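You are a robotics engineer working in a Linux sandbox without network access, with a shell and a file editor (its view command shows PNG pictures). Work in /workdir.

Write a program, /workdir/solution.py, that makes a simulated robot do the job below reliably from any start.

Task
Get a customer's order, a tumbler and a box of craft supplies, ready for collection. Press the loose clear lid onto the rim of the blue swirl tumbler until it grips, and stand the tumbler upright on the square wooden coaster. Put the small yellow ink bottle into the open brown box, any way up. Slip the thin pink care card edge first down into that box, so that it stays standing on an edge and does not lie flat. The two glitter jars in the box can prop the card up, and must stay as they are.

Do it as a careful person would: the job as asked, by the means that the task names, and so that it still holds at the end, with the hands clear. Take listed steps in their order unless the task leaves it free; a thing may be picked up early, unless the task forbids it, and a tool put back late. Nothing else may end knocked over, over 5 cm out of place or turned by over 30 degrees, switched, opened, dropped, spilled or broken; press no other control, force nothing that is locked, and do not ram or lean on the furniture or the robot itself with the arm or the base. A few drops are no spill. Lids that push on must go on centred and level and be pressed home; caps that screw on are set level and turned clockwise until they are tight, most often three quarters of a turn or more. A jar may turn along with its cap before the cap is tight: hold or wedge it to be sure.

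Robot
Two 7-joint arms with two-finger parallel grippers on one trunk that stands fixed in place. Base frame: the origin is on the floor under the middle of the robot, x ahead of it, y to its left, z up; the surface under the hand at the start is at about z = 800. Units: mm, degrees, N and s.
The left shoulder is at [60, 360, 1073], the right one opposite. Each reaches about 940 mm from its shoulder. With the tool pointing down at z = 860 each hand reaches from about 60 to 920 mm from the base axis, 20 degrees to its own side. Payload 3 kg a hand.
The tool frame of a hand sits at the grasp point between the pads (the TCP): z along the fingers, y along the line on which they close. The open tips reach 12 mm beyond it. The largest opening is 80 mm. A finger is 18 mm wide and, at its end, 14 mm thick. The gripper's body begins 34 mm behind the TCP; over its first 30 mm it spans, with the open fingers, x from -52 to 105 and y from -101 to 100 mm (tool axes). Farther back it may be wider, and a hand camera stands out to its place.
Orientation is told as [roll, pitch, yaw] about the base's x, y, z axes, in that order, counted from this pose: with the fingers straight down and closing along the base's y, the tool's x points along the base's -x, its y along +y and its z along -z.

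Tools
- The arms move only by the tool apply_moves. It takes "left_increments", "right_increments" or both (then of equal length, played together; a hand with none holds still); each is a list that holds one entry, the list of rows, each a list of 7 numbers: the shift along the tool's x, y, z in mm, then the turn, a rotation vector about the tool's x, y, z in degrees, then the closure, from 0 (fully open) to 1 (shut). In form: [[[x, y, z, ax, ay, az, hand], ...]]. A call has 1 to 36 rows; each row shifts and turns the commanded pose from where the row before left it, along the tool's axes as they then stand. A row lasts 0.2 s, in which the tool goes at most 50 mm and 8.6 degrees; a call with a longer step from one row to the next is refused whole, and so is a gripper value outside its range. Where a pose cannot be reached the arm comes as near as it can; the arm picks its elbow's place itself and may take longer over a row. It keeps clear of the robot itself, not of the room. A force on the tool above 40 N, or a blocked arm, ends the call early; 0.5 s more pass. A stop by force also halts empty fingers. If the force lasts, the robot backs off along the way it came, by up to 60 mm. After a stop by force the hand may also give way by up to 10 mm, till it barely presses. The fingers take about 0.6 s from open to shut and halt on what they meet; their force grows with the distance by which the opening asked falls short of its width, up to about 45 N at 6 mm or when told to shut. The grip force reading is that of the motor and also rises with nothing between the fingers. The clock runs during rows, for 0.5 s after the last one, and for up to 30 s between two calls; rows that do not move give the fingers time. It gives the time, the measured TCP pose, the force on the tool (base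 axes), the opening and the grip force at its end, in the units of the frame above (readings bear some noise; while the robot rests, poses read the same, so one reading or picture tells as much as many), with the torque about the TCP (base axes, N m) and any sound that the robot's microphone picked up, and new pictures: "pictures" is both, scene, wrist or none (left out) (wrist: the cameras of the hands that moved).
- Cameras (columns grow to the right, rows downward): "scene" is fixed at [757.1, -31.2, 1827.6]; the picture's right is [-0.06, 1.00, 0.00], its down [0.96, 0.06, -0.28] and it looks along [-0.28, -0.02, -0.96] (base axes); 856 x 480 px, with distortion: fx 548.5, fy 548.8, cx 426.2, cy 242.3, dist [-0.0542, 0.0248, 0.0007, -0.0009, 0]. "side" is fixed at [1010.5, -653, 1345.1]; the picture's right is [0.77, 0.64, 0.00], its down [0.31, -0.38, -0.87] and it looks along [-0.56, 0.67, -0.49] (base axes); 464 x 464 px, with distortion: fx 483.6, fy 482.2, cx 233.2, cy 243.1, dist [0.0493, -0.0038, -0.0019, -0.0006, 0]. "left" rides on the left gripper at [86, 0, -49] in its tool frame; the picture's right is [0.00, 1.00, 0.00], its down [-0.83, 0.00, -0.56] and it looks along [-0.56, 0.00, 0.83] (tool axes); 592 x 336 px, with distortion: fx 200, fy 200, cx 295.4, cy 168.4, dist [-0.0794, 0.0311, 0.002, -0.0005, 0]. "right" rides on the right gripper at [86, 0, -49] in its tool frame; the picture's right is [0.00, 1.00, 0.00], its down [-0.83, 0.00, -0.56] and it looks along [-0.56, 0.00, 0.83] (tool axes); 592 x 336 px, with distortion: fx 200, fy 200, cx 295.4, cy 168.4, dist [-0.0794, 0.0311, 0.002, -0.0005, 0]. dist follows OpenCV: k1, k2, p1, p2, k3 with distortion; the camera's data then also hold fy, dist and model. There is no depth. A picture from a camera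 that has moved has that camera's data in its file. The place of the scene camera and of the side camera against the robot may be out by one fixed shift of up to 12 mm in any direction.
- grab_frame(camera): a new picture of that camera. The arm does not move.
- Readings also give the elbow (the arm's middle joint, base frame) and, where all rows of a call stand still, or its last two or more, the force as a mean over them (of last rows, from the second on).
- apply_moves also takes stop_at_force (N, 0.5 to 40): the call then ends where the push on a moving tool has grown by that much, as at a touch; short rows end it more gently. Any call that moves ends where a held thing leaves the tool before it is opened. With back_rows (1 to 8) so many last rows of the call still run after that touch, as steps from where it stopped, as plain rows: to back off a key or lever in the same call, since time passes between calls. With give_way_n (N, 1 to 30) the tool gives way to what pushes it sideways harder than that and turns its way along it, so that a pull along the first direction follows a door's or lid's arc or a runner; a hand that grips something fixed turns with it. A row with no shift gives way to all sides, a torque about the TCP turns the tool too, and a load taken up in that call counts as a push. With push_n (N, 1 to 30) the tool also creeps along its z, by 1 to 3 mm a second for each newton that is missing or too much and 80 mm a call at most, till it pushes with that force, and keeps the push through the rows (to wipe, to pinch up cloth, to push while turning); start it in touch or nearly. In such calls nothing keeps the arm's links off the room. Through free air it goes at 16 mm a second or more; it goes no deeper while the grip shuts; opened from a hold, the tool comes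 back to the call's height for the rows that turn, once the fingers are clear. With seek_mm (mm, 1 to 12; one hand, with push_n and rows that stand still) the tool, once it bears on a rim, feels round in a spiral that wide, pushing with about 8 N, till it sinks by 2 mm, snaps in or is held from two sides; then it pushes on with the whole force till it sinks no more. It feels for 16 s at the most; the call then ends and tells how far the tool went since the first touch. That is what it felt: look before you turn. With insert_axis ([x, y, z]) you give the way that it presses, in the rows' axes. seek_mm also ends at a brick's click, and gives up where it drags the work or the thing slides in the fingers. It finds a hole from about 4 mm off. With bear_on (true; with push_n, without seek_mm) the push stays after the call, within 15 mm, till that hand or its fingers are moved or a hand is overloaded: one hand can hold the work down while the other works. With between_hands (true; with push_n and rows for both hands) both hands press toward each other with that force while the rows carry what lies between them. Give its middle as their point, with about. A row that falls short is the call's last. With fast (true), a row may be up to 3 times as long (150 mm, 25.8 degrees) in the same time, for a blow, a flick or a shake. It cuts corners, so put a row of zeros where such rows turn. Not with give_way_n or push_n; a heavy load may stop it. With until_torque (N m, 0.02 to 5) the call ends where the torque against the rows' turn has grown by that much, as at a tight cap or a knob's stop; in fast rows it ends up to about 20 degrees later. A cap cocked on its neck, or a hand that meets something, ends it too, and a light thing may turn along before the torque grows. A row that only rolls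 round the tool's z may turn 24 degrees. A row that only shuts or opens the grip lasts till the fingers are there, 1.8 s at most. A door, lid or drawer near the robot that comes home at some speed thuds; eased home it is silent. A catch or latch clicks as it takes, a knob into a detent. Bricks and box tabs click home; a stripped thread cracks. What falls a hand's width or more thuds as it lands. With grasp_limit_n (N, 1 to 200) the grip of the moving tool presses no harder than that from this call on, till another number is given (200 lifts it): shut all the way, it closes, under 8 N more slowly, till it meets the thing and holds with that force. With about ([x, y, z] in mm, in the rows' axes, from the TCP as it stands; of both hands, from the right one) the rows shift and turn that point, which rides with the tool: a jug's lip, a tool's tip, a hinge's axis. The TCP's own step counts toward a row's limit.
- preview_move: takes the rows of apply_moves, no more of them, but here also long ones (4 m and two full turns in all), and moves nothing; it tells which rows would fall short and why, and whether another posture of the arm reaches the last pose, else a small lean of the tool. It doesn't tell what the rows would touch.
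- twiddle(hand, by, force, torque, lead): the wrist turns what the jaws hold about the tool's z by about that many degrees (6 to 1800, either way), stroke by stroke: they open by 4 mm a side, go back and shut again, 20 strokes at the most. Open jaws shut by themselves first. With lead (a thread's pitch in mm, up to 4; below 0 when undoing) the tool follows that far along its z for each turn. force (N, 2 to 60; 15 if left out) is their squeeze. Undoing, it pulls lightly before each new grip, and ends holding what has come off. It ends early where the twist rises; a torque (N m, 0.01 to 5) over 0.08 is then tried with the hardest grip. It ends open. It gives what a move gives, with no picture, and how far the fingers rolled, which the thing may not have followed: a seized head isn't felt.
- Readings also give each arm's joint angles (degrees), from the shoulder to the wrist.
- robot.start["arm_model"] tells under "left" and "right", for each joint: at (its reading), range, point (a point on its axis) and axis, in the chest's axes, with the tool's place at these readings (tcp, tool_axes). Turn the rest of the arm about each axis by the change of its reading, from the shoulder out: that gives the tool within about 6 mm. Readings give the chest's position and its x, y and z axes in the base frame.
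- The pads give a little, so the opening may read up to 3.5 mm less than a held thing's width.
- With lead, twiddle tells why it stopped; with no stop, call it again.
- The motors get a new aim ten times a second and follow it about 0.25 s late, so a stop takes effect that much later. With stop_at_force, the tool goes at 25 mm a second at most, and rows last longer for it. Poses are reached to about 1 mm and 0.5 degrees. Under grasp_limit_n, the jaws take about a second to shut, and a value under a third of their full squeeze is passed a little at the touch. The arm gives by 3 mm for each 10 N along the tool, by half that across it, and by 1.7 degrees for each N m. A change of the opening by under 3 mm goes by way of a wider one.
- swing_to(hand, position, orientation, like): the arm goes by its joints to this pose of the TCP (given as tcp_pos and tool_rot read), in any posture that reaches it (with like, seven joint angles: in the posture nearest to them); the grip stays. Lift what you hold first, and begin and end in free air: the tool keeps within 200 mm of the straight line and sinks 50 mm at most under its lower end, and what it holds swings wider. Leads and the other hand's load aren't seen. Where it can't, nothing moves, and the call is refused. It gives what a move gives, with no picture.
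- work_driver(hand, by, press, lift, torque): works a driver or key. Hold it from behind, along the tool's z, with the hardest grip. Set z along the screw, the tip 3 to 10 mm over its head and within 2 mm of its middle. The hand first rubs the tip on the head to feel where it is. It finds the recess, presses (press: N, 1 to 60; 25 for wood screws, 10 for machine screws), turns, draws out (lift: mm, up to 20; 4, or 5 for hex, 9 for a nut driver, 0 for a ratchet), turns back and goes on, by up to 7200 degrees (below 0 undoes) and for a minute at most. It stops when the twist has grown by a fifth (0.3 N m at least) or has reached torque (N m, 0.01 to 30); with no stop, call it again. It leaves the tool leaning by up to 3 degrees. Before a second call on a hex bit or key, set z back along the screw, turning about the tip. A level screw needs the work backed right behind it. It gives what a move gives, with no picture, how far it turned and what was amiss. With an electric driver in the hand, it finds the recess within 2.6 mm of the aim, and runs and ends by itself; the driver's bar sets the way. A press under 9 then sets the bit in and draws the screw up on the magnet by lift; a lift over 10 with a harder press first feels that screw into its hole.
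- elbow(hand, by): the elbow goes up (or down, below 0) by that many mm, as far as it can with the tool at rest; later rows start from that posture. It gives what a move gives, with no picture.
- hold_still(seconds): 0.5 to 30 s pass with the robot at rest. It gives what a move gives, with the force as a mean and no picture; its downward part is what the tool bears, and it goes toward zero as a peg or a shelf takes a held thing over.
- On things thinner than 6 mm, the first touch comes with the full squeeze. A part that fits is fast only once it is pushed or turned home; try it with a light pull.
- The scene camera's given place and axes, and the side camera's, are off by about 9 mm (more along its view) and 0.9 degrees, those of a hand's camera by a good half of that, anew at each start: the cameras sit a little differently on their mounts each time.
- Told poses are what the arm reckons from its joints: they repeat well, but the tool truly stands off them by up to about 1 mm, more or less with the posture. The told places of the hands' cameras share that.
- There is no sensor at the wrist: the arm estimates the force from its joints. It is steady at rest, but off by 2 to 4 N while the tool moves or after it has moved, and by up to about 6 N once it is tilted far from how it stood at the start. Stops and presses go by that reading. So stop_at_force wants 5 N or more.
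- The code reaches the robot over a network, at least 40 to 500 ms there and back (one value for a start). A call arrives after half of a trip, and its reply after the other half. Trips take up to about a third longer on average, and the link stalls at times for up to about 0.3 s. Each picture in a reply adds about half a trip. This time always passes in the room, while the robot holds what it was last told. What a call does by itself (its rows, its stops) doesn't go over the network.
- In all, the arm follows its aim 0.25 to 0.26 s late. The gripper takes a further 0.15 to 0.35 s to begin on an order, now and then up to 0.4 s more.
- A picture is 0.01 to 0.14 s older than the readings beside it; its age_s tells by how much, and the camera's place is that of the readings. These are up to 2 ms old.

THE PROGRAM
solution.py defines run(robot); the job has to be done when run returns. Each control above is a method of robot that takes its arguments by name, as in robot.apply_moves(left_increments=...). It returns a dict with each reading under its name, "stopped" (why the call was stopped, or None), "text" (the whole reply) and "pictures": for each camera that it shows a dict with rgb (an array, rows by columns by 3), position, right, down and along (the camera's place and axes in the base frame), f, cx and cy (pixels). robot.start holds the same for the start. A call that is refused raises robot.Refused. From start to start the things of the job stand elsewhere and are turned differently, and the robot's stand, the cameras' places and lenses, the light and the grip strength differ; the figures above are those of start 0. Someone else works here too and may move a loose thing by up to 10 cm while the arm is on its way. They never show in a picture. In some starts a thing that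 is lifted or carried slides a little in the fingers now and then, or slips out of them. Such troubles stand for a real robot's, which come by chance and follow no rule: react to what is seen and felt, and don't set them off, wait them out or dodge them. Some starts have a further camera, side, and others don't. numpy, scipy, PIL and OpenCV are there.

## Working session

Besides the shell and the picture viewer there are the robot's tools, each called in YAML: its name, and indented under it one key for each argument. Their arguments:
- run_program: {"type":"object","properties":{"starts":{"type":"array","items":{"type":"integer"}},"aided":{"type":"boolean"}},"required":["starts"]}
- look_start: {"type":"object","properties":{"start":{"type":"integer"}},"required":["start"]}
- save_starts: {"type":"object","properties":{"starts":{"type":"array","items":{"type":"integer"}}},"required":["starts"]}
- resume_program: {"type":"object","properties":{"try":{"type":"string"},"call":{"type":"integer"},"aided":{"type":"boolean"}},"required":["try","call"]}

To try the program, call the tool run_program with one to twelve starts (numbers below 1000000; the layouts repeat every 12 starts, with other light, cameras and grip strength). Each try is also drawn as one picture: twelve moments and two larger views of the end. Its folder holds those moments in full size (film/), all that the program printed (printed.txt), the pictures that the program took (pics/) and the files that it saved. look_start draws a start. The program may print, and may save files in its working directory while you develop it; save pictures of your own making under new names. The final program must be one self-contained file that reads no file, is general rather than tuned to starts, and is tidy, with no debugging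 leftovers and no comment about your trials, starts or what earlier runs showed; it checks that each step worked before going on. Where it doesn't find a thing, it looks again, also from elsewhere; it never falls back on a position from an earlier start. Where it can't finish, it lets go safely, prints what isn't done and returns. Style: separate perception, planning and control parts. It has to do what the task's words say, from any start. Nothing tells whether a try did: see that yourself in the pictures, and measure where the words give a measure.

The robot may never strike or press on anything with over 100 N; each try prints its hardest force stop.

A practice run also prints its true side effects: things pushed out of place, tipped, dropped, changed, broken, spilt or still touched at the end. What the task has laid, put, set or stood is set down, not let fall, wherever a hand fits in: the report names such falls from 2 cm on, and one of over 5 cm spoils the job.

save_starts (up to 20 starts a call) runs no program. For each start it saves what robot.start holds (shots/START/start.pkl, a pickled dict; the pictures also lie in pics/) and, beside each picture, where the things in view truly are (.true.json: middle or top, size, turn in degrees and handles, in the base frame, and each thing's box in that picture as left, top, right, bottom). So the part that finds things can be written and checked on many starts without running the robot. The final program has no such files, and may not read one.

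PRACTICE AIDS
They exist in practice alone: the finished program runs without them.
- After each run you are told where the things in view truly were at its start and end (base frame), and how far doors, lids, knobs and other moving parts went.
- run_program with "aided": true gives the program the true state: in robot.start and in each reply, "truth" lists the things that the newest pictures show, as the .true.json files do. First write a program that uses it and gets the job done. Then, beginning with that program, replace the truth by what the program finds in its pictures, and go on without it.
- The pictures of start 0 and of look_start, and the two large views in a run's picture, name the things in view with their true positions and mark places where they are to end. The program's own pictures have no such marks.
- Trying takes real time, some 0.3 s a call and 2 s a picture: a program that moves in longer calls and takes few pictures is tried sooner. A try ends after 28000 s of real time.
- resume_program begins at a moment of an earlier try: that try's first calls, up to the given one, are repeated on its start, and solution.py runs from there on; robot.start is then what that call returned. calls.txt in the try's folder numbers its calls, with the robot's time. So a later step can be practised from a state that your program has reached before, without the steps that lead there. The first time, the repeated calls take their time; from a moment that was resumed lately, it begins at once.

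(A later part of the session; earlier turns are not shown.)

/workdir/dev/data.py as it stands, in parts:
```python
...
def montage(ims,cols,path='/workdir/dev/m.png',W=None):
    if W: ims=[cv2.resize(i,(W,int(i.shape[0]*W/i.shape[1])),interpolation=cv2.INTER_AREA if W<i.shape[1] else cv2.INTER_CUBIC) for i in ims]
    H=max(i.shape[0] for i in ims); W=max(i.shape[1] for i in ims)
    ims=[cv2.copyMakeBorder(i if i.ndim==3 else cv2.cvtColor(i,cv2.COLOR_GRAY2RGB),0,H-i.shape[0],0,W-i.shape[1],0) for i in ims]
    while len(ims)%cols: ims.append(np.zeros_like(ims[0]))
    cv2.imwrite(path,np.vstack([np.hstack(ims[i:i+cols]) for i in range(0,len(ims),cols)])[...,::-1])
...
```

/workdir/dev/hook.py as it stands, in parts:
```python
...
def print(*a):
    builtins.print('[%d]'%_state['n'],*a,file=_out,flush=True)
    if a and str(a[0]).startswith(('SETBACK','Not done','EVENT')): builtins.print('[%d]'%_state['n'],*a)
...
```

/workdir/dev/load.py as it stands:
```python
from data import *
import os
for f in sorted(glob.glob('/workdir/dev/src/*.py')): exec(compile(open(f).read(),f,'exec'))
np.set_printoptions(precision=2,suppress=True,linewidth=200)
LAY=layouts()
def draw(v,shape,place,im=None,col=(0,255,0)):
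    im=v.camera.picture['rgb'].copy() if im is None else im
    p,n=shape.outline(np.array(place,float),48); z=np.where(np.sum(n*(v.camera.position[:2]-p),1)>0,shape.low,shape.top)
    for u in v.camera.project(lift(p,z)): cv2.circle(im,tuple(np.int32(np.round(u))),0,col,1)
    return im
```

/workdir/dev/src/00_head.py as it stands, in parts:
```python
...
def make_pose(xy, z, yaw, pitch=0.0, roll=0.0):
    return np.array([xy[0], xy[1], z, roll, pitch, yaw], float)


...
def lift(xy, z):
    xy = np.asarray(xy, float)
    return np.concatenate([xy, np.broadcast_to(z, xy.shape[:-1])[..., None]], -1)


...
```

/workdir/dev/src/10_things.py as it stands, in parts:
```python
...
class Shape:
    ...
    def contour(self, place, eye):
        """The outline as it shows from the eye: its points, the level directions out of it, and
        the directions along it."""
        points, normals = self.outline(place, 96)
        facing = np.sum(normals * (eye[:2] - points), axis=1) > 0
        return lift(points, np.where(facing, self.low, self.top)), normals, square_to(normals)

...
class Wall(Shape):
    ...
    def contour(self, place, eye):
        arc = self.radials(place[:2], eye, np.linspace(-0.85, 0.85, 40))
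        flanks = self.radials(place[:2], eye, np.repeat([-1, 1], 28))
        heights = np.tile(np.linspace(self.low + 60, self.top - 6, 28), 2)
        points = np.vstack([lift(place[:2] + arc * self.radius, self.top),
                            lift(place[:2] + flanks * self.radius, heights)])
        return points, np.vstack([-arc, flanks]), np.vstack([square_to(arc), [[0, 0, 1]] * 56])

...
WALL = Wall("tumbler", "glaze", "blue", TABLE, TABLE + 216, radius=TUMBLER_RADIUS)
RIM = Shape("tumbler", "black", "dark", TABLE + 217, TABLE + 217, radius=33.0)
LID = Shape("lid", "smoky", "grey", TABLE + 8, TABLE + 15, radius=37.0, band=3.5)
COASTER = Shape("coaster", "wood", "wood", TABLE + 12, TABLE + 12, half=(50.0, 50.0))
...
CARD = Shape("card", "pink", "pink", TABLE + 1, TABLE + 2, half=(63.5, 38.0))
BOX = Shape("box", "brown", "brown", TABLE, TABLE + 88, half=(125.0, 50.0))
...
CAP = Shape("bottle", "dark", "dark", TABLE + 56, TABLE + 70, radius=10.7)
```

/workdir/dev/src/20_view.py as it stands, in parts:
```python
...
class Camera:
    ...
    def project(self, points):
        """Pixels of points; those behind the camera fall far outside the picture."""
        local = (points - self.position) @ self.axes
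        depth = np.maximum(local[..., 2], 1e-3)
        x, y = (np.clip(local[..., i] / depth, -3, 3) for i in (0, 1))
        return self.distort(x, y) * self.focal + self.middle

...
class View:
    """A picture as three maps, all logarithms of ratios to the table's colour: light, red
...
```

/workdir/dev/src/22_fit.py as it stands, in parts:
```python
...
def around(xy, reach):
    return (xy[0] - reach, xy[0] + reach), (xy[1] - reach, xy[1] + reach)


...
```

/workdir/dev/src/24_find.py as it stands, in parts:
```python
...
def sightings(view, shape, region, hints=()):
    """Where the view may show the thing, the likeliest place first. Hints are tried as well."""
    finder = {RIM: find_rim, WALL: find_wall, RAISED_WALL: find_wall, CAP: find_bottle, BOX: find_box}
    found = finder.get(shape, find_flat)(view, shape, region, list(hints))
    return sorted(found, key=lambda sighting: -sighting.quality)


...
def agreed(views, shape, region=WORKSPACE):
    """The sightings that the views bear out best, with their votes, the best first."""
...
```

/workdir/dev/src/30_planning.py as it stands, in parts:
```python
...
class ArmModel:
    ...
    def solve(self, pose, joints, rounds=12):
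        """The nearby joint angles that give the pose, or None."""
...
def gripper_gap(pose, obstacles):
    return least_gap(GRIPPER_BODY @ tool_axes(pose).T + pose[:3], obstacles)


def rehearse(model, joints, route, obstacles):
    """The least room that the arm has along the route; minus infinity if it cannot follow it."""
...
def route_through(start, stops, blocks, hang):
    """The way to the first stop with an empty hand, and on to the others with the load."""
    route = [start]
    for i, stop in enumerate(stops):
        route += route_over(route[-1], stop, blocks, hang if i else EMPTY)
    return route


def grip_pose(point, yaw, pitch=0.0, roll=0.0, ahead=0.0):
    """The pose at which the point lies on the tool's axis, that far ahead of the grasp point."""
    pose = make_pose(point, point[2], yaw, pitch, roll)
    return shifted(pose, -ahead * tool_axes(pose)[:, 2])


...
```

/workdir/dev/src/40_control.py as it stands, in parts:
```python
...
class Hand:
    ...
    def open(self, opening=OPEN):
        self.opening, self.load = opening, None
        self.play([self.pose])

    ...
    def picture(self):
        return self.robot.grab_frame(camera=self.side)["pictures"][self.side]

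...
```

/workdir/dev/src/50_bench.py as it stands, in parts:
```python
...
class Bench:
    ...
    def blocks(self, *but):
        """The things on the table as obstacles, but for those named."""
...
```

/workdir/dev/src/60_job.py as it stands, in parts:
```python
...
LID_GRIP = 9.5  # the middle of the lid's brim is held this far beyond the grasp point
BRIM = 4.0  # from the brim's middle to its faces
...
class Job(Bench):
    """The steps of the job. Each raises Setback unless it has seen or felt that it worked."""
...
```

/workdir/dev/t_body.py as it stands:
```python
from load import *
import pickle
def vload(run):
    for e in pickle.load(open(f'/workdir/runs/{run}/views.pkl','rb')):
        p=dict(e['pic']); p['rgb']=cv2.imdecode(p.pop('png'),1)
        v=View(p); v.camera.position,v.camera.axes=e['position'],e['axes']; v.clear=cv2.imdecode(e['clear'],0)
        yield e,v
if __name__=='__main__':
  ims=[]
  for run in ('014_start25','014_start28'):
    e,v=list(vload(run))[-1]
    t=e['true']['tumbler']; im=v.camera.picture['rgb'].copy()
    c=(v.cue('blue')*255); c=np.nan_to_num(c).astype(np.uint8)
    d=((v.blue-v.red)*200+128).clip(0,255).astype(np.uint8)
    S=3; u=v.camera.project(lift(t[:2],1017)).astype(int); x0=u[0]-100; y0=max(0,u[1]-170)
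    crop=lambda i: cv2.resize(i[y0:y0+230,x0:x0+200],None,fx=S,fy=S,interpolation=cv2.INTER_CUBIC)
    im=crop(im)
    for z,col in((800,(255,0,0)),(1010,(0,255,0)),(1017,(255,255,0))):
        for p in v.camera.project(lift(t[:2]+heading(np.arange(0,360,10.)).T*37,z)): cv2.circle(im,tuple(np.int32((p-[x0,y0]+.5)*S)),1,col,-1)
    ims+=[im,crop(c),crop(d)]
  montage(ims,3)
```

```bash
cd /workdir; sed -n '/see lid/,$p' runs/022_start44/trace.txt | cut -c1-150; sed -n '30,36p' runs/022_start44/calls.txt; echo; sed -n '/bottle height/,$p' runs/022_start34/trace.txt | grep -E 'card at|slide|SETB' | cut -c1-120; echo; grep -hE 'refit (tumbler|coaster|box|lid)|seat|height|off the' runs/022_start{34,39,41,42,43}/trace.txt | cut -c1-110 | sort -k2,3 | awk '{$1=""; print}' | cut -c1-90; grep -h 'see tumbler' runs/022_start38/trace.txt | tail -2
```

```text
[20]    see lid (array([ 538.2, -102.4,    0. ]), 'q 0.69', 'err', array([-1.8, -2.4]))
[21]    at left [534.8 -99.3 949.2  -0.  -20.1 -45.1] [ 13.  24.  31. 116. -25.  25.  16.]
[23]    see lid (array([ 539.9, -101.3,    0. ]), 'q 0.64', 'err', array([-0.1, -1.3]))
[26]    refit lid [ 0.8 -0.2  0. ] q 0.62 err [ 0.7 -1.4]
[32]       true lid [ 539. -101.  808.  -90.    0.]  in left [ 1.9 -0.3 12.1] w 73.1
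[34]       true lid [ 540. -100.  838.  -90.    0.]  in left [ 1.8  0.7 12. ] w 73.1
[35]       true lid [ 543. -102.  807.  -97.    0.] 
[35]        apply_moves stopped: stopped in row 7 (left hand): the held thing left the tool; the commanded pose is now the measured one heard: None
[35] EVENT None stopped in row 7 (left hand): the held thing left the tool; the commanded pose is now the measured one
[35] SETBACK close_tumbler the left hand was stopped: stopped in row 7 (left hand): the held thing left the tool; the commanded pose is now the measur
[35] END {'tumbler': array([ 522., -212.,  908.,   38.,    0.]), 'coaster': array([ 657., -447.,  806., -123.,    0.]), 'bottle': array([620., 240., 8
30 43.4 s apply_moves
31 44.1 s apply_moves
32 45.8 s apply_moves
33 46.7 s apply_moves
34 47.9 s apply_moves
35 49.8 s apply_moves

[121] slide False 814.8 [-0.3  2.4  8.2]
[125] card at [537.  120.7 135.4] goal [526.9 121.6  20. ] True
[133] slide True 814.6 [-1.8  2.2  8.1]
[137] card at [524.9 124.  172.6] goal [526.9 120.7  20. ] True
[145] slide False 814.6 [-2.2  0.3  7.8]
[149] card at [526.8 123.6 172.5] goal [526.9 124.   20. ] True
[157] slide False 814.5 [-2.9  2.8  6.9]
[161] card at [526.6 123.2 172.6] goal [526.9 123.6  20. ] True
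[169] slide False 814.7 [-3.1  3.4  8.2]
[173] card at [526.4 123.  172.5] goal [526.9 123.2  20. ] True
[181] slide False 814.6 [-3.3  1.3  9.3]
[185] card at [526.7 123.2 172.6] goal [526.9 123.   20. ] True
[194] slide False 814.7 [-3.1  2.3  7.9]
[198] card at [526.8 122.7 172.6] goal [526.9 123.2  20. ] True
[206] slide False 814.6 [-2.2  0.7  8.1]
[210] card at [527.5 122.6 172.4] goal [526.9 122.7  20. ] True
[210] SETBACK pack_card the card will not slide to the table's edge
[224] slide True 814.5 [-0.3  1.5  8.4]
[228] card at [527.3 119.3 189. ] goal [526.6 122.6  20. ] True
[236] slide True 814.7 [-1.4  2.   7.3]
[240] card at [526.2 118.4 195.6] goal [526.6 119.3  20. ] True
[249] slide False 814.6 [-3.   2.1  8.3]
[253] card at [486.  117.9 195.8] goal [476.6 118.4  20. ] True
[262] slide False 814.7 [-2.6  3.1  9.3]
[266] card at [478.9 118.1 195.8] goal [476.6 117.9  20. ] True

 refit box [-0. -0. -0.2] q 0.23 err [-0.3 -0.5]
 refit box [ 0.3 -0. -0.2] q 0.32 err [ 0.8 -1.2]
 refit box [-1.7 -0. -0.3] q 0.09 err [-0.9 -1.4]
 refit box [-0. -0.1 -0. ] q 0.00 err [-1.6 -0.8]
 refit box [-0.2 0. -0. ] q 0.37 err [-0.8 0.4]
 refit box [ 0.3 0. -0. ] q 0.61 err [0.5 1.6]
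 refit box [-0.3 0. -0. ] q 0.64 err [-0.6 2.5]
 refit box [-0.3 0. 0.2] q 0.66 err [0.1 2. ]
 refit coaster [0. 0.2 0.2] q 0.98 err [-0.4 -1.2]
 refit coaster [-0.1 0. 0. ] q 1.00 err [-0.9 -0.5]
 refit coaster [ 0. 0.6 -0.1] q 0.93 err [-2.1 -0.4]
 refit coaster [-0.3 0. -0.1] q 0.93 err [-1.8 0.6]
 refit coaster [0.1 0.1 0.1] q 1.00 err [-0.3 -0. ]
 refit lid [ 1.1 -0.5 -0. ] q 0.90 err [ 0.2 -0.5]
 refit lid [ 1.5 1.6 -0. ] q 0.84 err [ 0.6 -1.1]
 refit lid [-0.1 -0.2 0. ] q 0.82 err [-1. -1.1]
 refit lid [ 0.4 -0.3 -0. ] q 0.97 err [0.2 0.5]
 refit lid [0.1 0.6 0. ] q 0.84 err [0.7 1. ]
 refit tumbler [ 0.1 -0. 0. ] q 0.47 err [ 0.9 -0.4]
 refit tumbler [-0.5 -0.7 0. ] q 0.44 err [-0.5 0.6]
 refit tumbler [ 0.4 -0.6 -0. ] q 0.00 err [-0.1 0.2]
 refit tumbler [-0.7 -0.3 -0. ] q 0.44 err [-0.3 -1. ]
 refit tumbler [-0.1 -0.2 -0. ] q 0.49 err [0.4 0.1]
 bottle height 0.5
 bottle height 0.10000000000002274
 bottle height 0.20000000000004547
 bottle height -0.5
 press height 0.40000000000009095 snap
 press height -0.3999999999998636 snap
 press height 0.0 snap
 press height -0.7000000000000455 snap
 press height 0.2999999999999545 snap
 seat [ 0.4 -0.1 0.2 0.3 0. -0.1]
 seat [ 0.3 -0.9 -0.5 -0. 0. -0. ]
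 seat [ 0.9 -0.2 -1.1 -0.2 0.3 0. ]
 seat [ 0. 0.3 -0.9 0. -0.2 0.3]
 seat [-0. -0.6 -0.5 -0.1 -0.1 0.1]
 seated [ 0. 0.3 -1.8 -0.2 0.2 -0.1]
 seated [ 0.4 -0.1 -2.2 -0. 0. -0. ]
 seated [ 0.3 0.8 -1.6 -0.1 0. 0.1]
 seated [-0.2 -0.5 -2.1 -0.1 -0.2 -0.2]
 seated [-0.5 -0.1 -1.7 0.1 -0. -0.1]
 stand height 1.1000000000000227
 stand height 0.0
 stand height 0.2999999999999545
 stand height -0.39999999999997726
 stand height 0.10000000000002274
 tumbler off the coaster's middle [ 2.6 -1.2 0. ]
 tumbler off the coaster's middle [ 1.6 -0.4 -0. ]
 tumbler off the coaster's middle [ 0.2 -1.7 -0. ]
 tumbler off the coaster's middle [ 0.8 -1.3 -0. ]
 tumbler off the coaster's middle [ 0.9 1.7 -0. ]
[34]    see tumbler (array([ 493.1, -403.1,    0. ]), 'q 1.00', 'err', array([ 0.1, -0.1]))
[52]    see tumbler None
```

```bash
cd /workdir/dev; cat > t_v.py <<'E'
from t_body import *
SH={'tumbler':RIM,'box':BOX,'lid':LID,'card':CARD,'coaster':COASTER,'bottle':CAP}
def show(e,v,shape=None,place=None):
    shape=shape or SH[e['shape']]; im=v.camera.picture['rgb'].copy(); im[v.clear==0]=im[v.clear==0]//2+np.uint8([60,0,0])
    place=e['last'] if place is None else place
    for p in v.camera.project(shape.contour(place,v.camera.position)[0]): cv2.circle(im,tuple(np.int32(np.round(p))),1,(0,255,0),-1)
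    return im
if __name__=='__main__':
    ims=[]
    e,v=[x for x in vload('022_start38')][-1]; ims.append(show(e,v,WALL)); print([(x.place[:2]-e['last'][:2],x.quality) for x in sightings(v,WALL,around(e['last'],130),[e['last']])])
    e,v=[x for x in vload('022_start41')][-1]; ims.append(show(e,v)); print(e['last'],[(x.place-e['last'],x.quality) for x in sightings(v,BOX,around(e['last'],130),[e['last']])])
    for e,v in vload('022_start39'):
        if e.get('refit') and e['shape'] in('box','tumbler','coaster'): ims.append(show(e,v))
    montage(ims,3)
E
python t_v.py
```

```text
[(array([ 0.56, -1.44]), np.float64(0.5833333333333334)), (array([ 0.56, -1.44]), np.float64(0.5833333333333334)), (array([ 93.98, -14.18]), np.float64(0.15568399039052783)), (array([107.26,  15.3 ]), np.float64(0.11302829285462698))]
[704.61  36.57 -90.45] [(array([-4.85, 12.85,  0.27]), np.float64(0.7575757575757576)), (array([ 78.63,  99.94, 114.74]), np.float64(0.04866925962678678))]
```

View /workdir/dev/m.png

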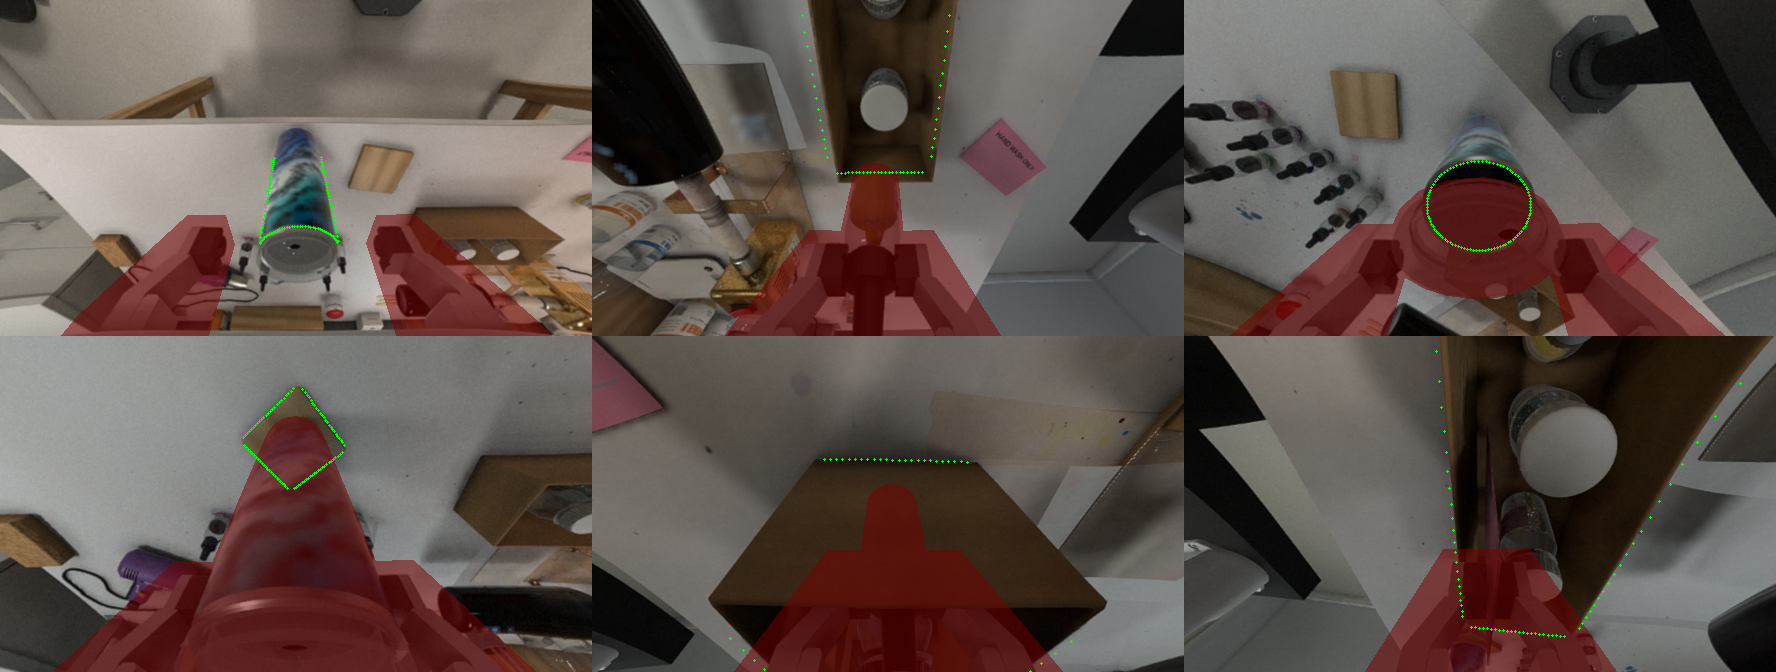

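```bash
cd /workdir/dev; cat > t_plan0.py <<'E'
from load import *
class Fake:
    def __init__(s,k): s.start=pickle.load(open(f'/workdir/shots/{k}/start.pkl','rb'))
for k in (0,8,1,5):
    j=Job(Fake(k)); j.places={n:np.array(p,float) for n,p in LAY[k].items()}
    B=j.blocks(); lid,rim=j.places['lid'],j.places['tumbler']
    for h in j.hands:
        h.pose=make_pose((420,450*h.outward),1200,0); h.joints=h.model.solve(h.pose,h.joints,40)
        out=[]
        for pitch in (0,10,-10,20,-20):
          for yaw in range(-180,181,15):
            g=grip_pose(lift(lid[:2],LID.top-BRIM),yaw,pitch,ahead=LID_GRIP); s=grip_pose(lift(rim[:2],RIM.top+BRIM),yaw,pitch,ahead=LID_GRIP)
            gg=gripper_gap(g,B)
            if gg>0: out.append((pitch,yaw,round(gg),rehearse(h.model,h.joints,route_through(h.pose,[g],B,50),B).__round__(0),rehearse(h.model,h.joints,route_through(h.pose,[s],B,50),B).__round__(0)))
        print(k,h.side,' '.join('p%d y%d g%d:%s/%s'%(*o[:3],*['-' if not np.isfinite(x) else int(x) for x in o[3:]]) for o in out if o[3]>0)[:600])
E
python t_plan0.py
```

```text
0 right p0 y45 g15:10/40 p0 y135 g14:14/40 p10 y30 g3:3/33 p10 y45 g16:12/33 p10 y135 g23:23/33 p10 y150 g5:5/33 p-10 y-45 g23:11/35 p-10 y-30 g5:5/35 p20 y30 g16:16/28 p20 y45 g5:5/28 p20 y120 g2:2/28 p20 y135 g23:23/28 p20 y150 g18:18/28 p-20 y-30 g18:18/29
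0 left p0 y-135 g15:15/- p0 y-120 g4:4/- p0 y-105 g1:1/- p0 y-90 g6:6/- p0 y-75 g1:1/- p0 y-60 g4:4/- p0 y-45 g14:14/- p0 y45 g15:15/- p10 y-120 g15:1/- p10 y30 g3:3/- p10 y45 g16:16/- p-10 y-135 g6:6/- p-10 y-90 g6:6/35 p-10 y-75 g5:5/35 p-10 y-60 g11:11/35 p-10 y-45 g23:23/35 p-10 y-30 g5:5/35 p20 y30 g16:16/- p20 y45 g5:5/- p-20 y-90 g6:6/29 p-20 y-75 g8:8/29 p-20 y-60 g17:17/29 p-20 y-45 g33:33/29 p-20 y-30 g18:18/29
8 right p10 y120 g11:2/33 p10 y135 g11:1/33 p20 y30 g20:8/28 p20 y45 g5:5/28 p20 y120 g11:11/28 p20 y135 g24:10/28
8 left p0 y-150 g3:3/40 p0 y-135 g17:17/40 p0 y-120 g4:4/40 p0 y-105 g1:1/40 p0 y-90 g6:6/40 p0 y-75 g1:1/40 p0 y-60 g4:4/40 p0 y30 g3:3/40 p0 y45 g5:5/40 p10 y30 g16:16/33 p10 y45 g5:5/33 p-10 y-135 g6:6/35 p-10 y-90 g6:6/35 p-10 y-75 g5:5/35 p-10 y-60 g11:11/35 p-10 y-45 g11:11/35 p20 y15 g4:4/- p20 y30 g20:20/28 p20 y45 g5:5/28 p-20 y-90 g6:6/29 p-20 y-75 g8:8/29 p-20 y-60 g17:17/29 p-20 y-45 g24:24/29
1 right p0 y30 g18:18/40 p0 y45 g24:24/40 p0 y60 g4:4/40 p0 y75 g1:1/40 p0 y90 g6:6/40 p0 y105 g1:1/40 p0 y120 g4:4/40 p-10 y15 g7:7/35 p-10 y30 g31:31/35 p-10 y45 g31:31/35 p-10 y60 g15:15/35 p-10 y75 g5:5/35 p-10 y90 g6:6/35 p-20 y15 g20:20/29 p-20 y30 g41:41/29 p-20 y45 g40:40/29 p-20 y60 g28:28/29 p-20 y75 g8:8/29 p-20 y90 g6:6/29
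1 left p0 y-150 g4:4/40 p0 y-75 g1:1/40 p10 y-165 g7:7/33 p10 y-150 g12:12/33 p-10 y15 g7:1/35 p-10 y30 g31:2/35 p20 y-165 g20:20/28 p20 y-150 g18:18/28 p-20 y15 g20:13/29
5 right p0 y-60 g4:4/40 p0 y-45 g14:14/40 p0 y-30 g30:30/40 p0 y-15 g34:34/40 p0 y0 g11:11/40 p0 y75 g1:1/40 p0 y90 g6:6/40 p0 y180 g2:2/40 p10 y-45 g4:2/33 p10 y-30 g17:5/33 p10 y-15 g16:11/33 p10 y90 g6:6/33 p10 y165 g8:8/33 p10 y180 g11:11/33 p-10 y-45 g23:23/35 p-10 y-30 g42:42/35 p-10 y-15 g43:43/35 p-10 y0 g24:24/35 p-10 y90 g6:6/35 p20 y90 g6:6/28 p20 y105 g4:4/28 p20 y120 g3:3/28 p20 y135 g4:4/28 p20 y150 g3:3/28 p20 y165 g17:17/28 p20 y180 g23:23/28 p-20 y-15 g51:51/29 p-20 y0 g37:37/29 p-20 y15 g11:11/29
5 left p0 y-180 g2:2/40 p0 y-105 g1:1/40 p0 y-90 g6:6/40 p0 y-75 g1:1/40 p0 y-60 g4:4/40 p0 y-45 g14:14/40 p0 y-30 g30:30/40 p0 y-15 g34:34/40 p0 y0 g11:11/40 p10 y-180 g11:11/33 p10 y-90 g6:6/- p10 y-45 g4:2/- p10 y-30 g17:5/- p10 y-15 g16:11/- p-10 y-90 g6:6/35 p-10 y-75 g5:5/35 p-10 y-60 g11:11/35 p-10 y-45 g23:23/35 p-10 y-30 g42:42/35 p-10 y-15 g43:43/35 p-10 y0 g24:24/35 p20 y-180 g23:23/28 p20 y-165 g11:11/28 p-20 y-90 g6:6/29 p-20 y-75 g8:8/29 p-20 y-60 g17:17/29 p-20 y-45 g33:33/29 p-20 y-30 g52:52/29 p-20 y-15 g51:51/29 p-20 y0 g37:37/29 p-20 y15 g11:11/29
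```

```bash
cd /workdir/dev; cat >> load.py <<'E'
def pic(path):
    d=json.load(open(path[:-4]+'.json')); d['rgb']=cv2.imread(path)[...,::-1].copy(); return d
E
ls ../runs/022_start36/pics/*.png | xargs -n1 basename | tr '\n' ' '; python - <<'E'
from load import *
fs=[f for f in sorted(glob.glob('/workdir/runs/022_start36/pics/*.png')) if 'side' not in f and '000_scene' not in f][:5]
V=[View(pic(f)) for f in fs]
for sh in (RIM,LID,COASTER,BOX,CAP,CARD):
    print(sh.name,LAY[0][sh.name],[(round(c,2),s.place.round()) for c,s in agreed(V,sh)][:4])
montage([v.camera.picture['rgb'] for v in V],3,W=592)
E
```

```text
000_left.png 000_right.png 000_scene.png 000_side.png 004_right.png 005_left.png 006_scene.png tumbler (591.0, -220.0, 148.0) [(np.float64(2.29), array([ 582., -233.,    0.])), (np.float64(2.29), array([ 582., -233.,    0.])), (np.float64(2.29), array([ 595., -224.,    0.])), (np.float64(2.29), array([ 595., -223.,    0.]))]
lid (590.0, -100.0, 0) [(np.float64(2.95), array([ 592., -106.,   -0.])), (np.float64(2.95), array([ 593., -101.,    0.])), (np.float64(2.95), array([ 591., -108.,   -0.])), (np.float64(2.95), array([592., -99.,   0.]))]
coaster (719.0, -238.0, -3.0) [(np.float64(2.36), array([ 719., -236.,   -2.])), (np.float64(2.36), array([ 708., -250.,   -2.])), (np.float64(2.36), array([ 720., -247.,   -2.])), (np.float64(2.36), array([ 719., -234.,   -3.]))]
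box (750.0, 0.0, -90.0) [(np.float64(2.65), array([751.,  -0., -90.])), (np.float64(2.65), array([739., -11., -90.])), (np.float64(2.65), array([739., -11., -90.])), (np.float64(2.65), array([739., -11., -90.]))]
bottle (670.0, 240.0, 0.0) [(np.float64(2.59), array([673., 240.,   0.])), (np.float64(2.59), array([669., 231.,   0.])), (np.float64(2.59), array([667., 227.,  -0.])), (np.float64(2.59), array([658., 230.,   0.]))]
card (620.0, -3.0, -179.0) [(np.float64(3.25), array([623.,  -5.,   1.])), (np.float64(3.25), array([623.,  -9.,   1.])), (np.float64(3.25), array([621., -11.,   1.])), (np.float64(3.25), array([623.,  -5.,   1.]))]
```

View /workdir/dev/m.png

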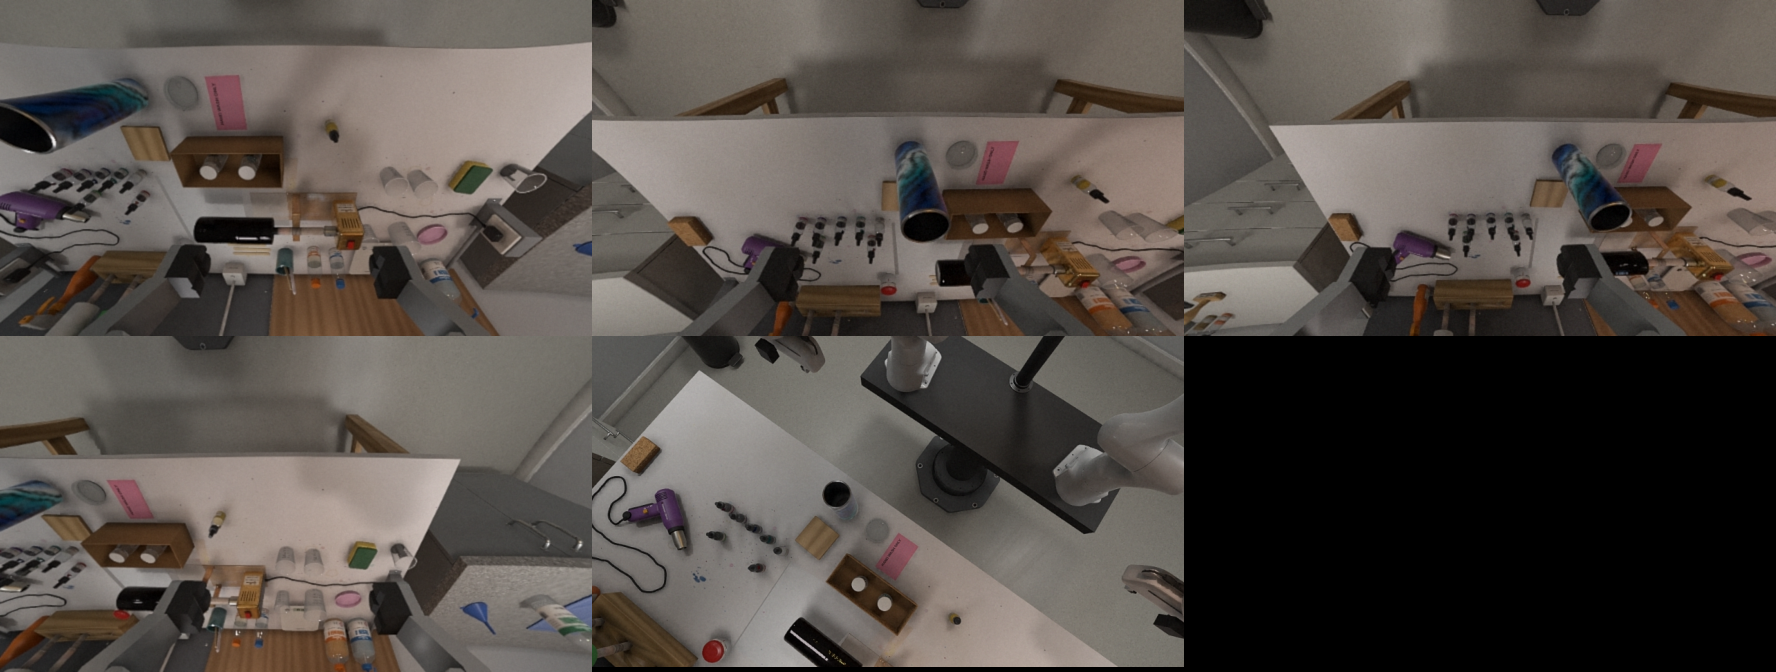

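```bash
cd /workdir/dev; wc -l src/*.py hook.py; cat src/00_head.py src/10_things.py src/20_view.py
```

```text
   75 src/00_head.py
  101 src/10_things.py
   94 src/20_view.py
  132 src/22_fit.py
  119 src/24_find.py
  173 src/30_planning.py
  124 src/40_control.py
  183 src/50_bench.py
  379 src/60_job.py
   59 hook.py
 1439 total
"""Gets a tumbler and a box of craft supplies ready for collection.

The parts, in this order: what is known of the things, perception, planning, control, the job.
Units are mm, degrees and N. A pose is [x, y, z, roll, pitch, yaw] of a hand's grasp point in
the base frame; its yaw is not wrapped, so that it also tells which way the wrist is wound.
"""
import itertools
from dataclasses import dataclass, field

import cv2
import numpy as np
from scipy.ndimage import map_coordinates, maximum_filter
from scipy.optimize import least_squares
from scipy.spatial.transform import Rotation

TABLE = 800.0


class Setback(Exception):
    """A step did not work out; it may be tried again."""


def tool_axes(pose):
    return Rotation.from_euler("xyz", pose[3:], degrees=True).as_matrix() * [-1, 1, -1]


def make_pose(xy, z, yaw, pitch=0.0, roll=0.0):
    return np.array([xy[0], xy[1], z, roll, pitch, yaw], float)


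def shifted(pose, offset):
    return pose + np.r_[offset, np.zeros(6 - len(offset))]


def raised(pose, by):
    return shifted(pose, [0, 0, by])


def at_height(pose, z):
    return raised(pose, z - pose[2])


def heading(angle):
    return np.array([np.cos(np.radians(angle)), np.sin(np.radians(angle))])


def turn_matrix(angle):
    return np.column_stack([heading(angle), heading(angle + 90)])


def lift(xy, z):
    xy = np.asarray(xy, float)
    return np.concatenate([xy, np.broadcast_to(z, xy.shape[:-1])[..., None]], -1)


def square_to(directions):
    """The level directions in space that are square to these level ones."""
    return lift(directions[..., ::-1] * [-1, 1], 0)


def wrap(angle, period=360.0):
    return (angle + period / 2) % period - period / 2


def distance(a, b):
    return float(np.linalg.norm(np.subtract(a, b)))


def between(start, goal, step, turn):
    """The poses from start (left out) to goal, at most step mm and turn degrees apart."""
    change = goal - start
    count = max(1.0, np.linalg.norm(change[:3]) / step, np.abs(change[3:]).sum() / turn)
    count = int(np.ceil(count))
    return [start + change * (i + 1) / count for i in range(count)]


# ----------------------------------------------------------------------------------------------
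# The things
# ----------------------------------------------------------------------------------------------

def ramp(value, zero, one):
    return np.clip((value - zero) / (one - zero), 0, 1)


CUES = {
    "pink": lambda v: ramp(v.red + v.blue, 0.05, 0.5),
    "wood": lambda v: ramp(-v.blue, 0.0, 0.25) * ramp(v.light, -1.1, -0.7),
    "brown": lambda v: ramp(-v.blue - 0.2 * np.minimum(v.light, 0), 0.05, 0.5),
    "yellow": lambda v: ramp(-v.blue - v.red, 0.2, 0.5),
    "blue": lambda v: ramp(v.blue - v.red, 0.05, 0.25),
    "glaze": lambda v: np.clip(2 * (v.blue - v.red) - 0.6 * v.light, -0.5, 1.2) / 0.4,
    "white": lambda v: ramp(v.light + np.minimum(v.blue, 0), -1.0, -0.25),
    "black": lambda v: ramp(np.exp(v.light), 0.45, 0.1),
    "dark": lambda v: ramp(np.exp(v.light), 0.7, 0.2),
    "cap": lambda v: ramp(v.light, -0.6, -1.1) * ramp(np.hypot(v.red, v.blue), 0.4, 0.25),
    "grey": lambda v: ramp(np.hypot(v.red + 0.04, v.blue), 0.2, 0.12) * ramp(v.light, -0.95, -0.7),
    "smoky": lambda v: np.clip(-v.light - 3 * np.clip(v.red, -0.2, 0.1), -0.8, 1.5) / 0.25,
}


@dataclass(frozen=True)
class Shape:
    """An upright disc (radius) or rectangle (half sides) between two heights. Its cue is about 1
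    higher inside it than round it, and the cue fill holds for most of its inside. A place of it
    is [x, y, yaw]."""
    name: str
    cue: str
    fill: str
    low: float
    top: float
    radius: float = 0.0
    half: tuple = (0.0, 0.0)
    band: float = 5.0  # how far inside and outside the outline the cue is compared

    def outline(self, place, count):
        """Points on the outline and the outward directions there."""
        if self.radius:
            normals = heading(np.arange(count) * 360 / count).T
            return place[:2] + normals * self.radius, normals
        along = np.tile(np.linspace(-0.85, 0.85, count // 4), 4)[:, None]
        normals = np.repeat(heading(np.arange(4) * 90.0).T, count // 4, axis=0)
        points = (normals + along * normals[:, ::-1]) * self.half
        turn = turn_matrix(place[2]).T
        return place[:2] + points @ turn, normals @ turn

    def contour(self, place, eye):
        """The outline as it shows from the eye: its points, the level directions out of it, and
        the directions along it."""
        points, normals = self.outline(place, 96)
        facing = np.sum(normals * (eye[:2] - points), axis=1) > 0
        return lift(points, np.where(facing, self.low, self.top)), normals, square_to(normals)

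    def inside(self, place, eye):
        """Points within the contour."""
        arms = self.outline(place, 32)[0] - place[:2]
        return lift(place[:2] + arms * np.array([0.3, 0.55, 0.8])[:, None, None], self.top)

    def yaws(self):
        return [0.0] if self.radius else np.arange(0, 90 if self.half[0] == self.half[1] else 180, 7.5)


class Wall(Shape):
    """The side of an upright cylinder: two flanks, and the near arc of its upper end."""

    def radials(self, xy, eye, fractions):
        """Directions from the axis, at fractions of the way from the nearest line to a flank."""
        toward = eye[:2] - xy
        flank = np.arccos(np.minimum(self.radius / np.linalg.norm(toward, axis=-1), 1))
        angles = (np.arctan2(toward[..., 1], toward[..., 0])[..., None]
                  + flank[..., None] * np.asarray(fractions))
        return np.stack([np.cos(angles), np.sin(angles)], -1)

    def contour(self, place, eye):
        arc = self.radials(place[:2], eye, np.linspace(-0.85, 0.85, 40))
        flanks = self.radials(place[:2], eye, np.repeat([-1, 1], 28))
        heights = np.tile(np.linspace(self.low + 60, self.top - 6, 28), 2)
        points = np.vstack([lift(place[:2] + arc * self.radius, self.top),
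                            lift(place[:2] + flanks * self.radius, heights)])
        return points, np.vstack([-arc, flanks]), np.vstack([square_to(arc), [[0, 0, 1]] * 56])

    def inside(self, place, eye):
        ring = place[..., None, :2] + self.radius * self.radials(place[..., :2], eye, [-0.5, 0, 0.5])
        return np.concatenate([lift(ring, z) for z in np.linspace(self.low + 12, self.top - 8, 7)], -2)


TUMBLER_RADIUS = 37.0
WALL = Wall("tumbler", "glaze", "blue", TABLE, TABLE + 216, radius=TUMBLER_RADIUS)
RIM = Shape("tumbler", "black", "dark", TABLE + 217, TABLE + 217, radius=33.0)
LID = Shape("lid", "smoky", "grey", TABLE + 8, TABLE + 15, radius=37.0, band=3.5)
COASTER = Shape("coaster", "wood", "wood", TABLE + 12, TABLE + 12, half=(50.0, 50.0))
RAISED_WALL = Wall("tumbler", "glaze", "blue", COASTER.top, COASTER.top + 216, radius=TUMBLER_RADIUS)
CARD = Shape("card", "pink", "pink", TABLE + 1, TABLE + 2, half=(63.5, 38.0))
BOX = Shape("box", "brown", "brown", TABLE, TABLE + 88, half=(125.0, 50.0))
JAR = Shape("jar", "white", "white", TABLE + 83, TABLE + 93, radius=19.0, band=4.0)
CAP = Shape("bottle", "dark", "dark", TABLE + 56, TABLE + 70, radius=10.7)


# ----------------------------------------------------------------------------------------------
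# Perception
# ----------------------------------------------------------------------------------------------

class Camera:
    """A camera's lens and place. The mount corrects the place that the robot tells: a shift
    (mm) along and a turn (degrees) about the camera's own axes."""

    def __init__(self, picture, mount=None):
        self.picture = picture
        self.position = np.array(picture["position"], float)
        self.axes = np.array([picture["right"], picture["down"], picture["along"]], float).T
        self.doubt = 9.0 if mount is None else 1.0  # how far off its place may be
        if mount is not None:
            self.position = self.position + self.axes @ mount[:3]
            self.axes = self.axes @ Rotation.from_rotvec(mount[3:], degrees=True).as_matrix()
        self.focal = np.array([picture["f"], picture.get("fy", picture["f"])], float)
        self.middle = np.array([picture["cx"], picture["cy"]], float)
        self.lens = np.array(picture.get("dist", np.zeros(5)), float)

    def distort(self, x, y):
        k1, k2, p1, p2, k3 = self.lens
        r2 = x * x + y * y
        gain = 1 + r2 * (k1 + r2 * (k2 + r2 * k3))
        return np.stack([x * gain + 2 * p1 * x * y + p2 * (r2 + 2 * x * x),
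                         y * gain + 2 * p2 * x * y + p1 * (r2 + 2 * y * y)], -1)

    def project(self, points):
        """Pixels of points; those behind the camera fall far outside the picture."""
        local = (points - self.position) @ self.axes
        depth = np.maximum(local[..., 2], 1e-3)
        x, y = (np.clip(local[..., i] / depth, -3, 3) for i in (0, 1))
        return self.distort(x, y) * self.focal + self.middle

    def onto_plane(self, pixels, z):
        """The xy at which the pixels' rays meet the height z."""
        wanted = (pixels - self.middle) / self.focal
        ideal = wanted
        for _ in range(8):
            ideal = ideal + wanted - self.distort(ideal[..., 0], ideal[..., 1])
        rays = ideal @ self.axes[:, :2].T + self.axes[:, 2]
        return self.position[:2] + rays[..., :2] * ((z - self.position[2]) / rays[..., 2])[..., None]


def upright_corners(xy, radius, low, top):
    """Points round both ends of an upright cylinder."""
    ring = xy[:2] + heading(np.arange(0, 360, 20.0)).T * radius
    return np.vstack([lift(ring, low), lift(ring, top)])


def sample(image, pixels):
    """The image at the pixels; nan outside it."""
    return map_coordinates(image, [pixels[..., 1], pixels[..., 0]], order=1, cval=np.nan)


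def grid(x, y):
    return np.stack(np.meshgrid(x, y, indexing="ij"), -1)


class View:
    """A picture as three maps, all logarithms of ratios to the table's colour: light, red
    (against green) and blue (against green). Where the robot hides the scene, clear is 0."""

    def __init__(self, picture, mount=None):
        self.camera = Camera(picture, mount)
        colour = np.log(cv2.GaussianBlur(picture["rgb"].astype(np.float32), (0, 0), 0.7) + 6)
        maps = (colour.mean(axis=2), colour[..., 0] - colour[..., 1],
                colour[..., 2] - colour[..., 1])
        spots = self.camera.project(lift(grid(np.arange(450, 1000, 8), np.arange(-600, 600, 8)),
                                         TABLE))
        found = np.array([sample(m, spots).ravel() for m in maps])
        found = found[:, np.isfinite(found[0])]
        if found.shape[1] < 200:
            found = np.array([m[::4, ::4].ravel() for m in maps])
        grey = found[:, np.hypot(found[1], found[2]) <= max(0.3, np.percentile(np.hypot(found[1], found[2]), 20))]
        table = np.median(grey[:, grey[0] >= np.percentile(grey[0], 40)], axis=1)
        self.light, self.red, self.blue = (m - t for m, t in zip(maps, table))
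        self.clear = np.ones(colour.shape[:2], np.uint8)
        self.cues = {}

    def hide(self, points):
        """Marks what lies behind the convex body with these points as unseen."""
        hull = cv2.convexHull(self.camera.project(points).round().astype(np.int32))
        cv2.fillConvexPoly(self.clear, hull, 0)

    def cue(self, name):
        if name not in self.cues:
            self.cues[name] = CUES[name](self).astype(np.float32)
        return np.where(self.clear, self.cues[name], np.float32(np.nan))

    def cue_at(self, name, points):
        return sample(self.cue(name), self.camera.project(points))
```

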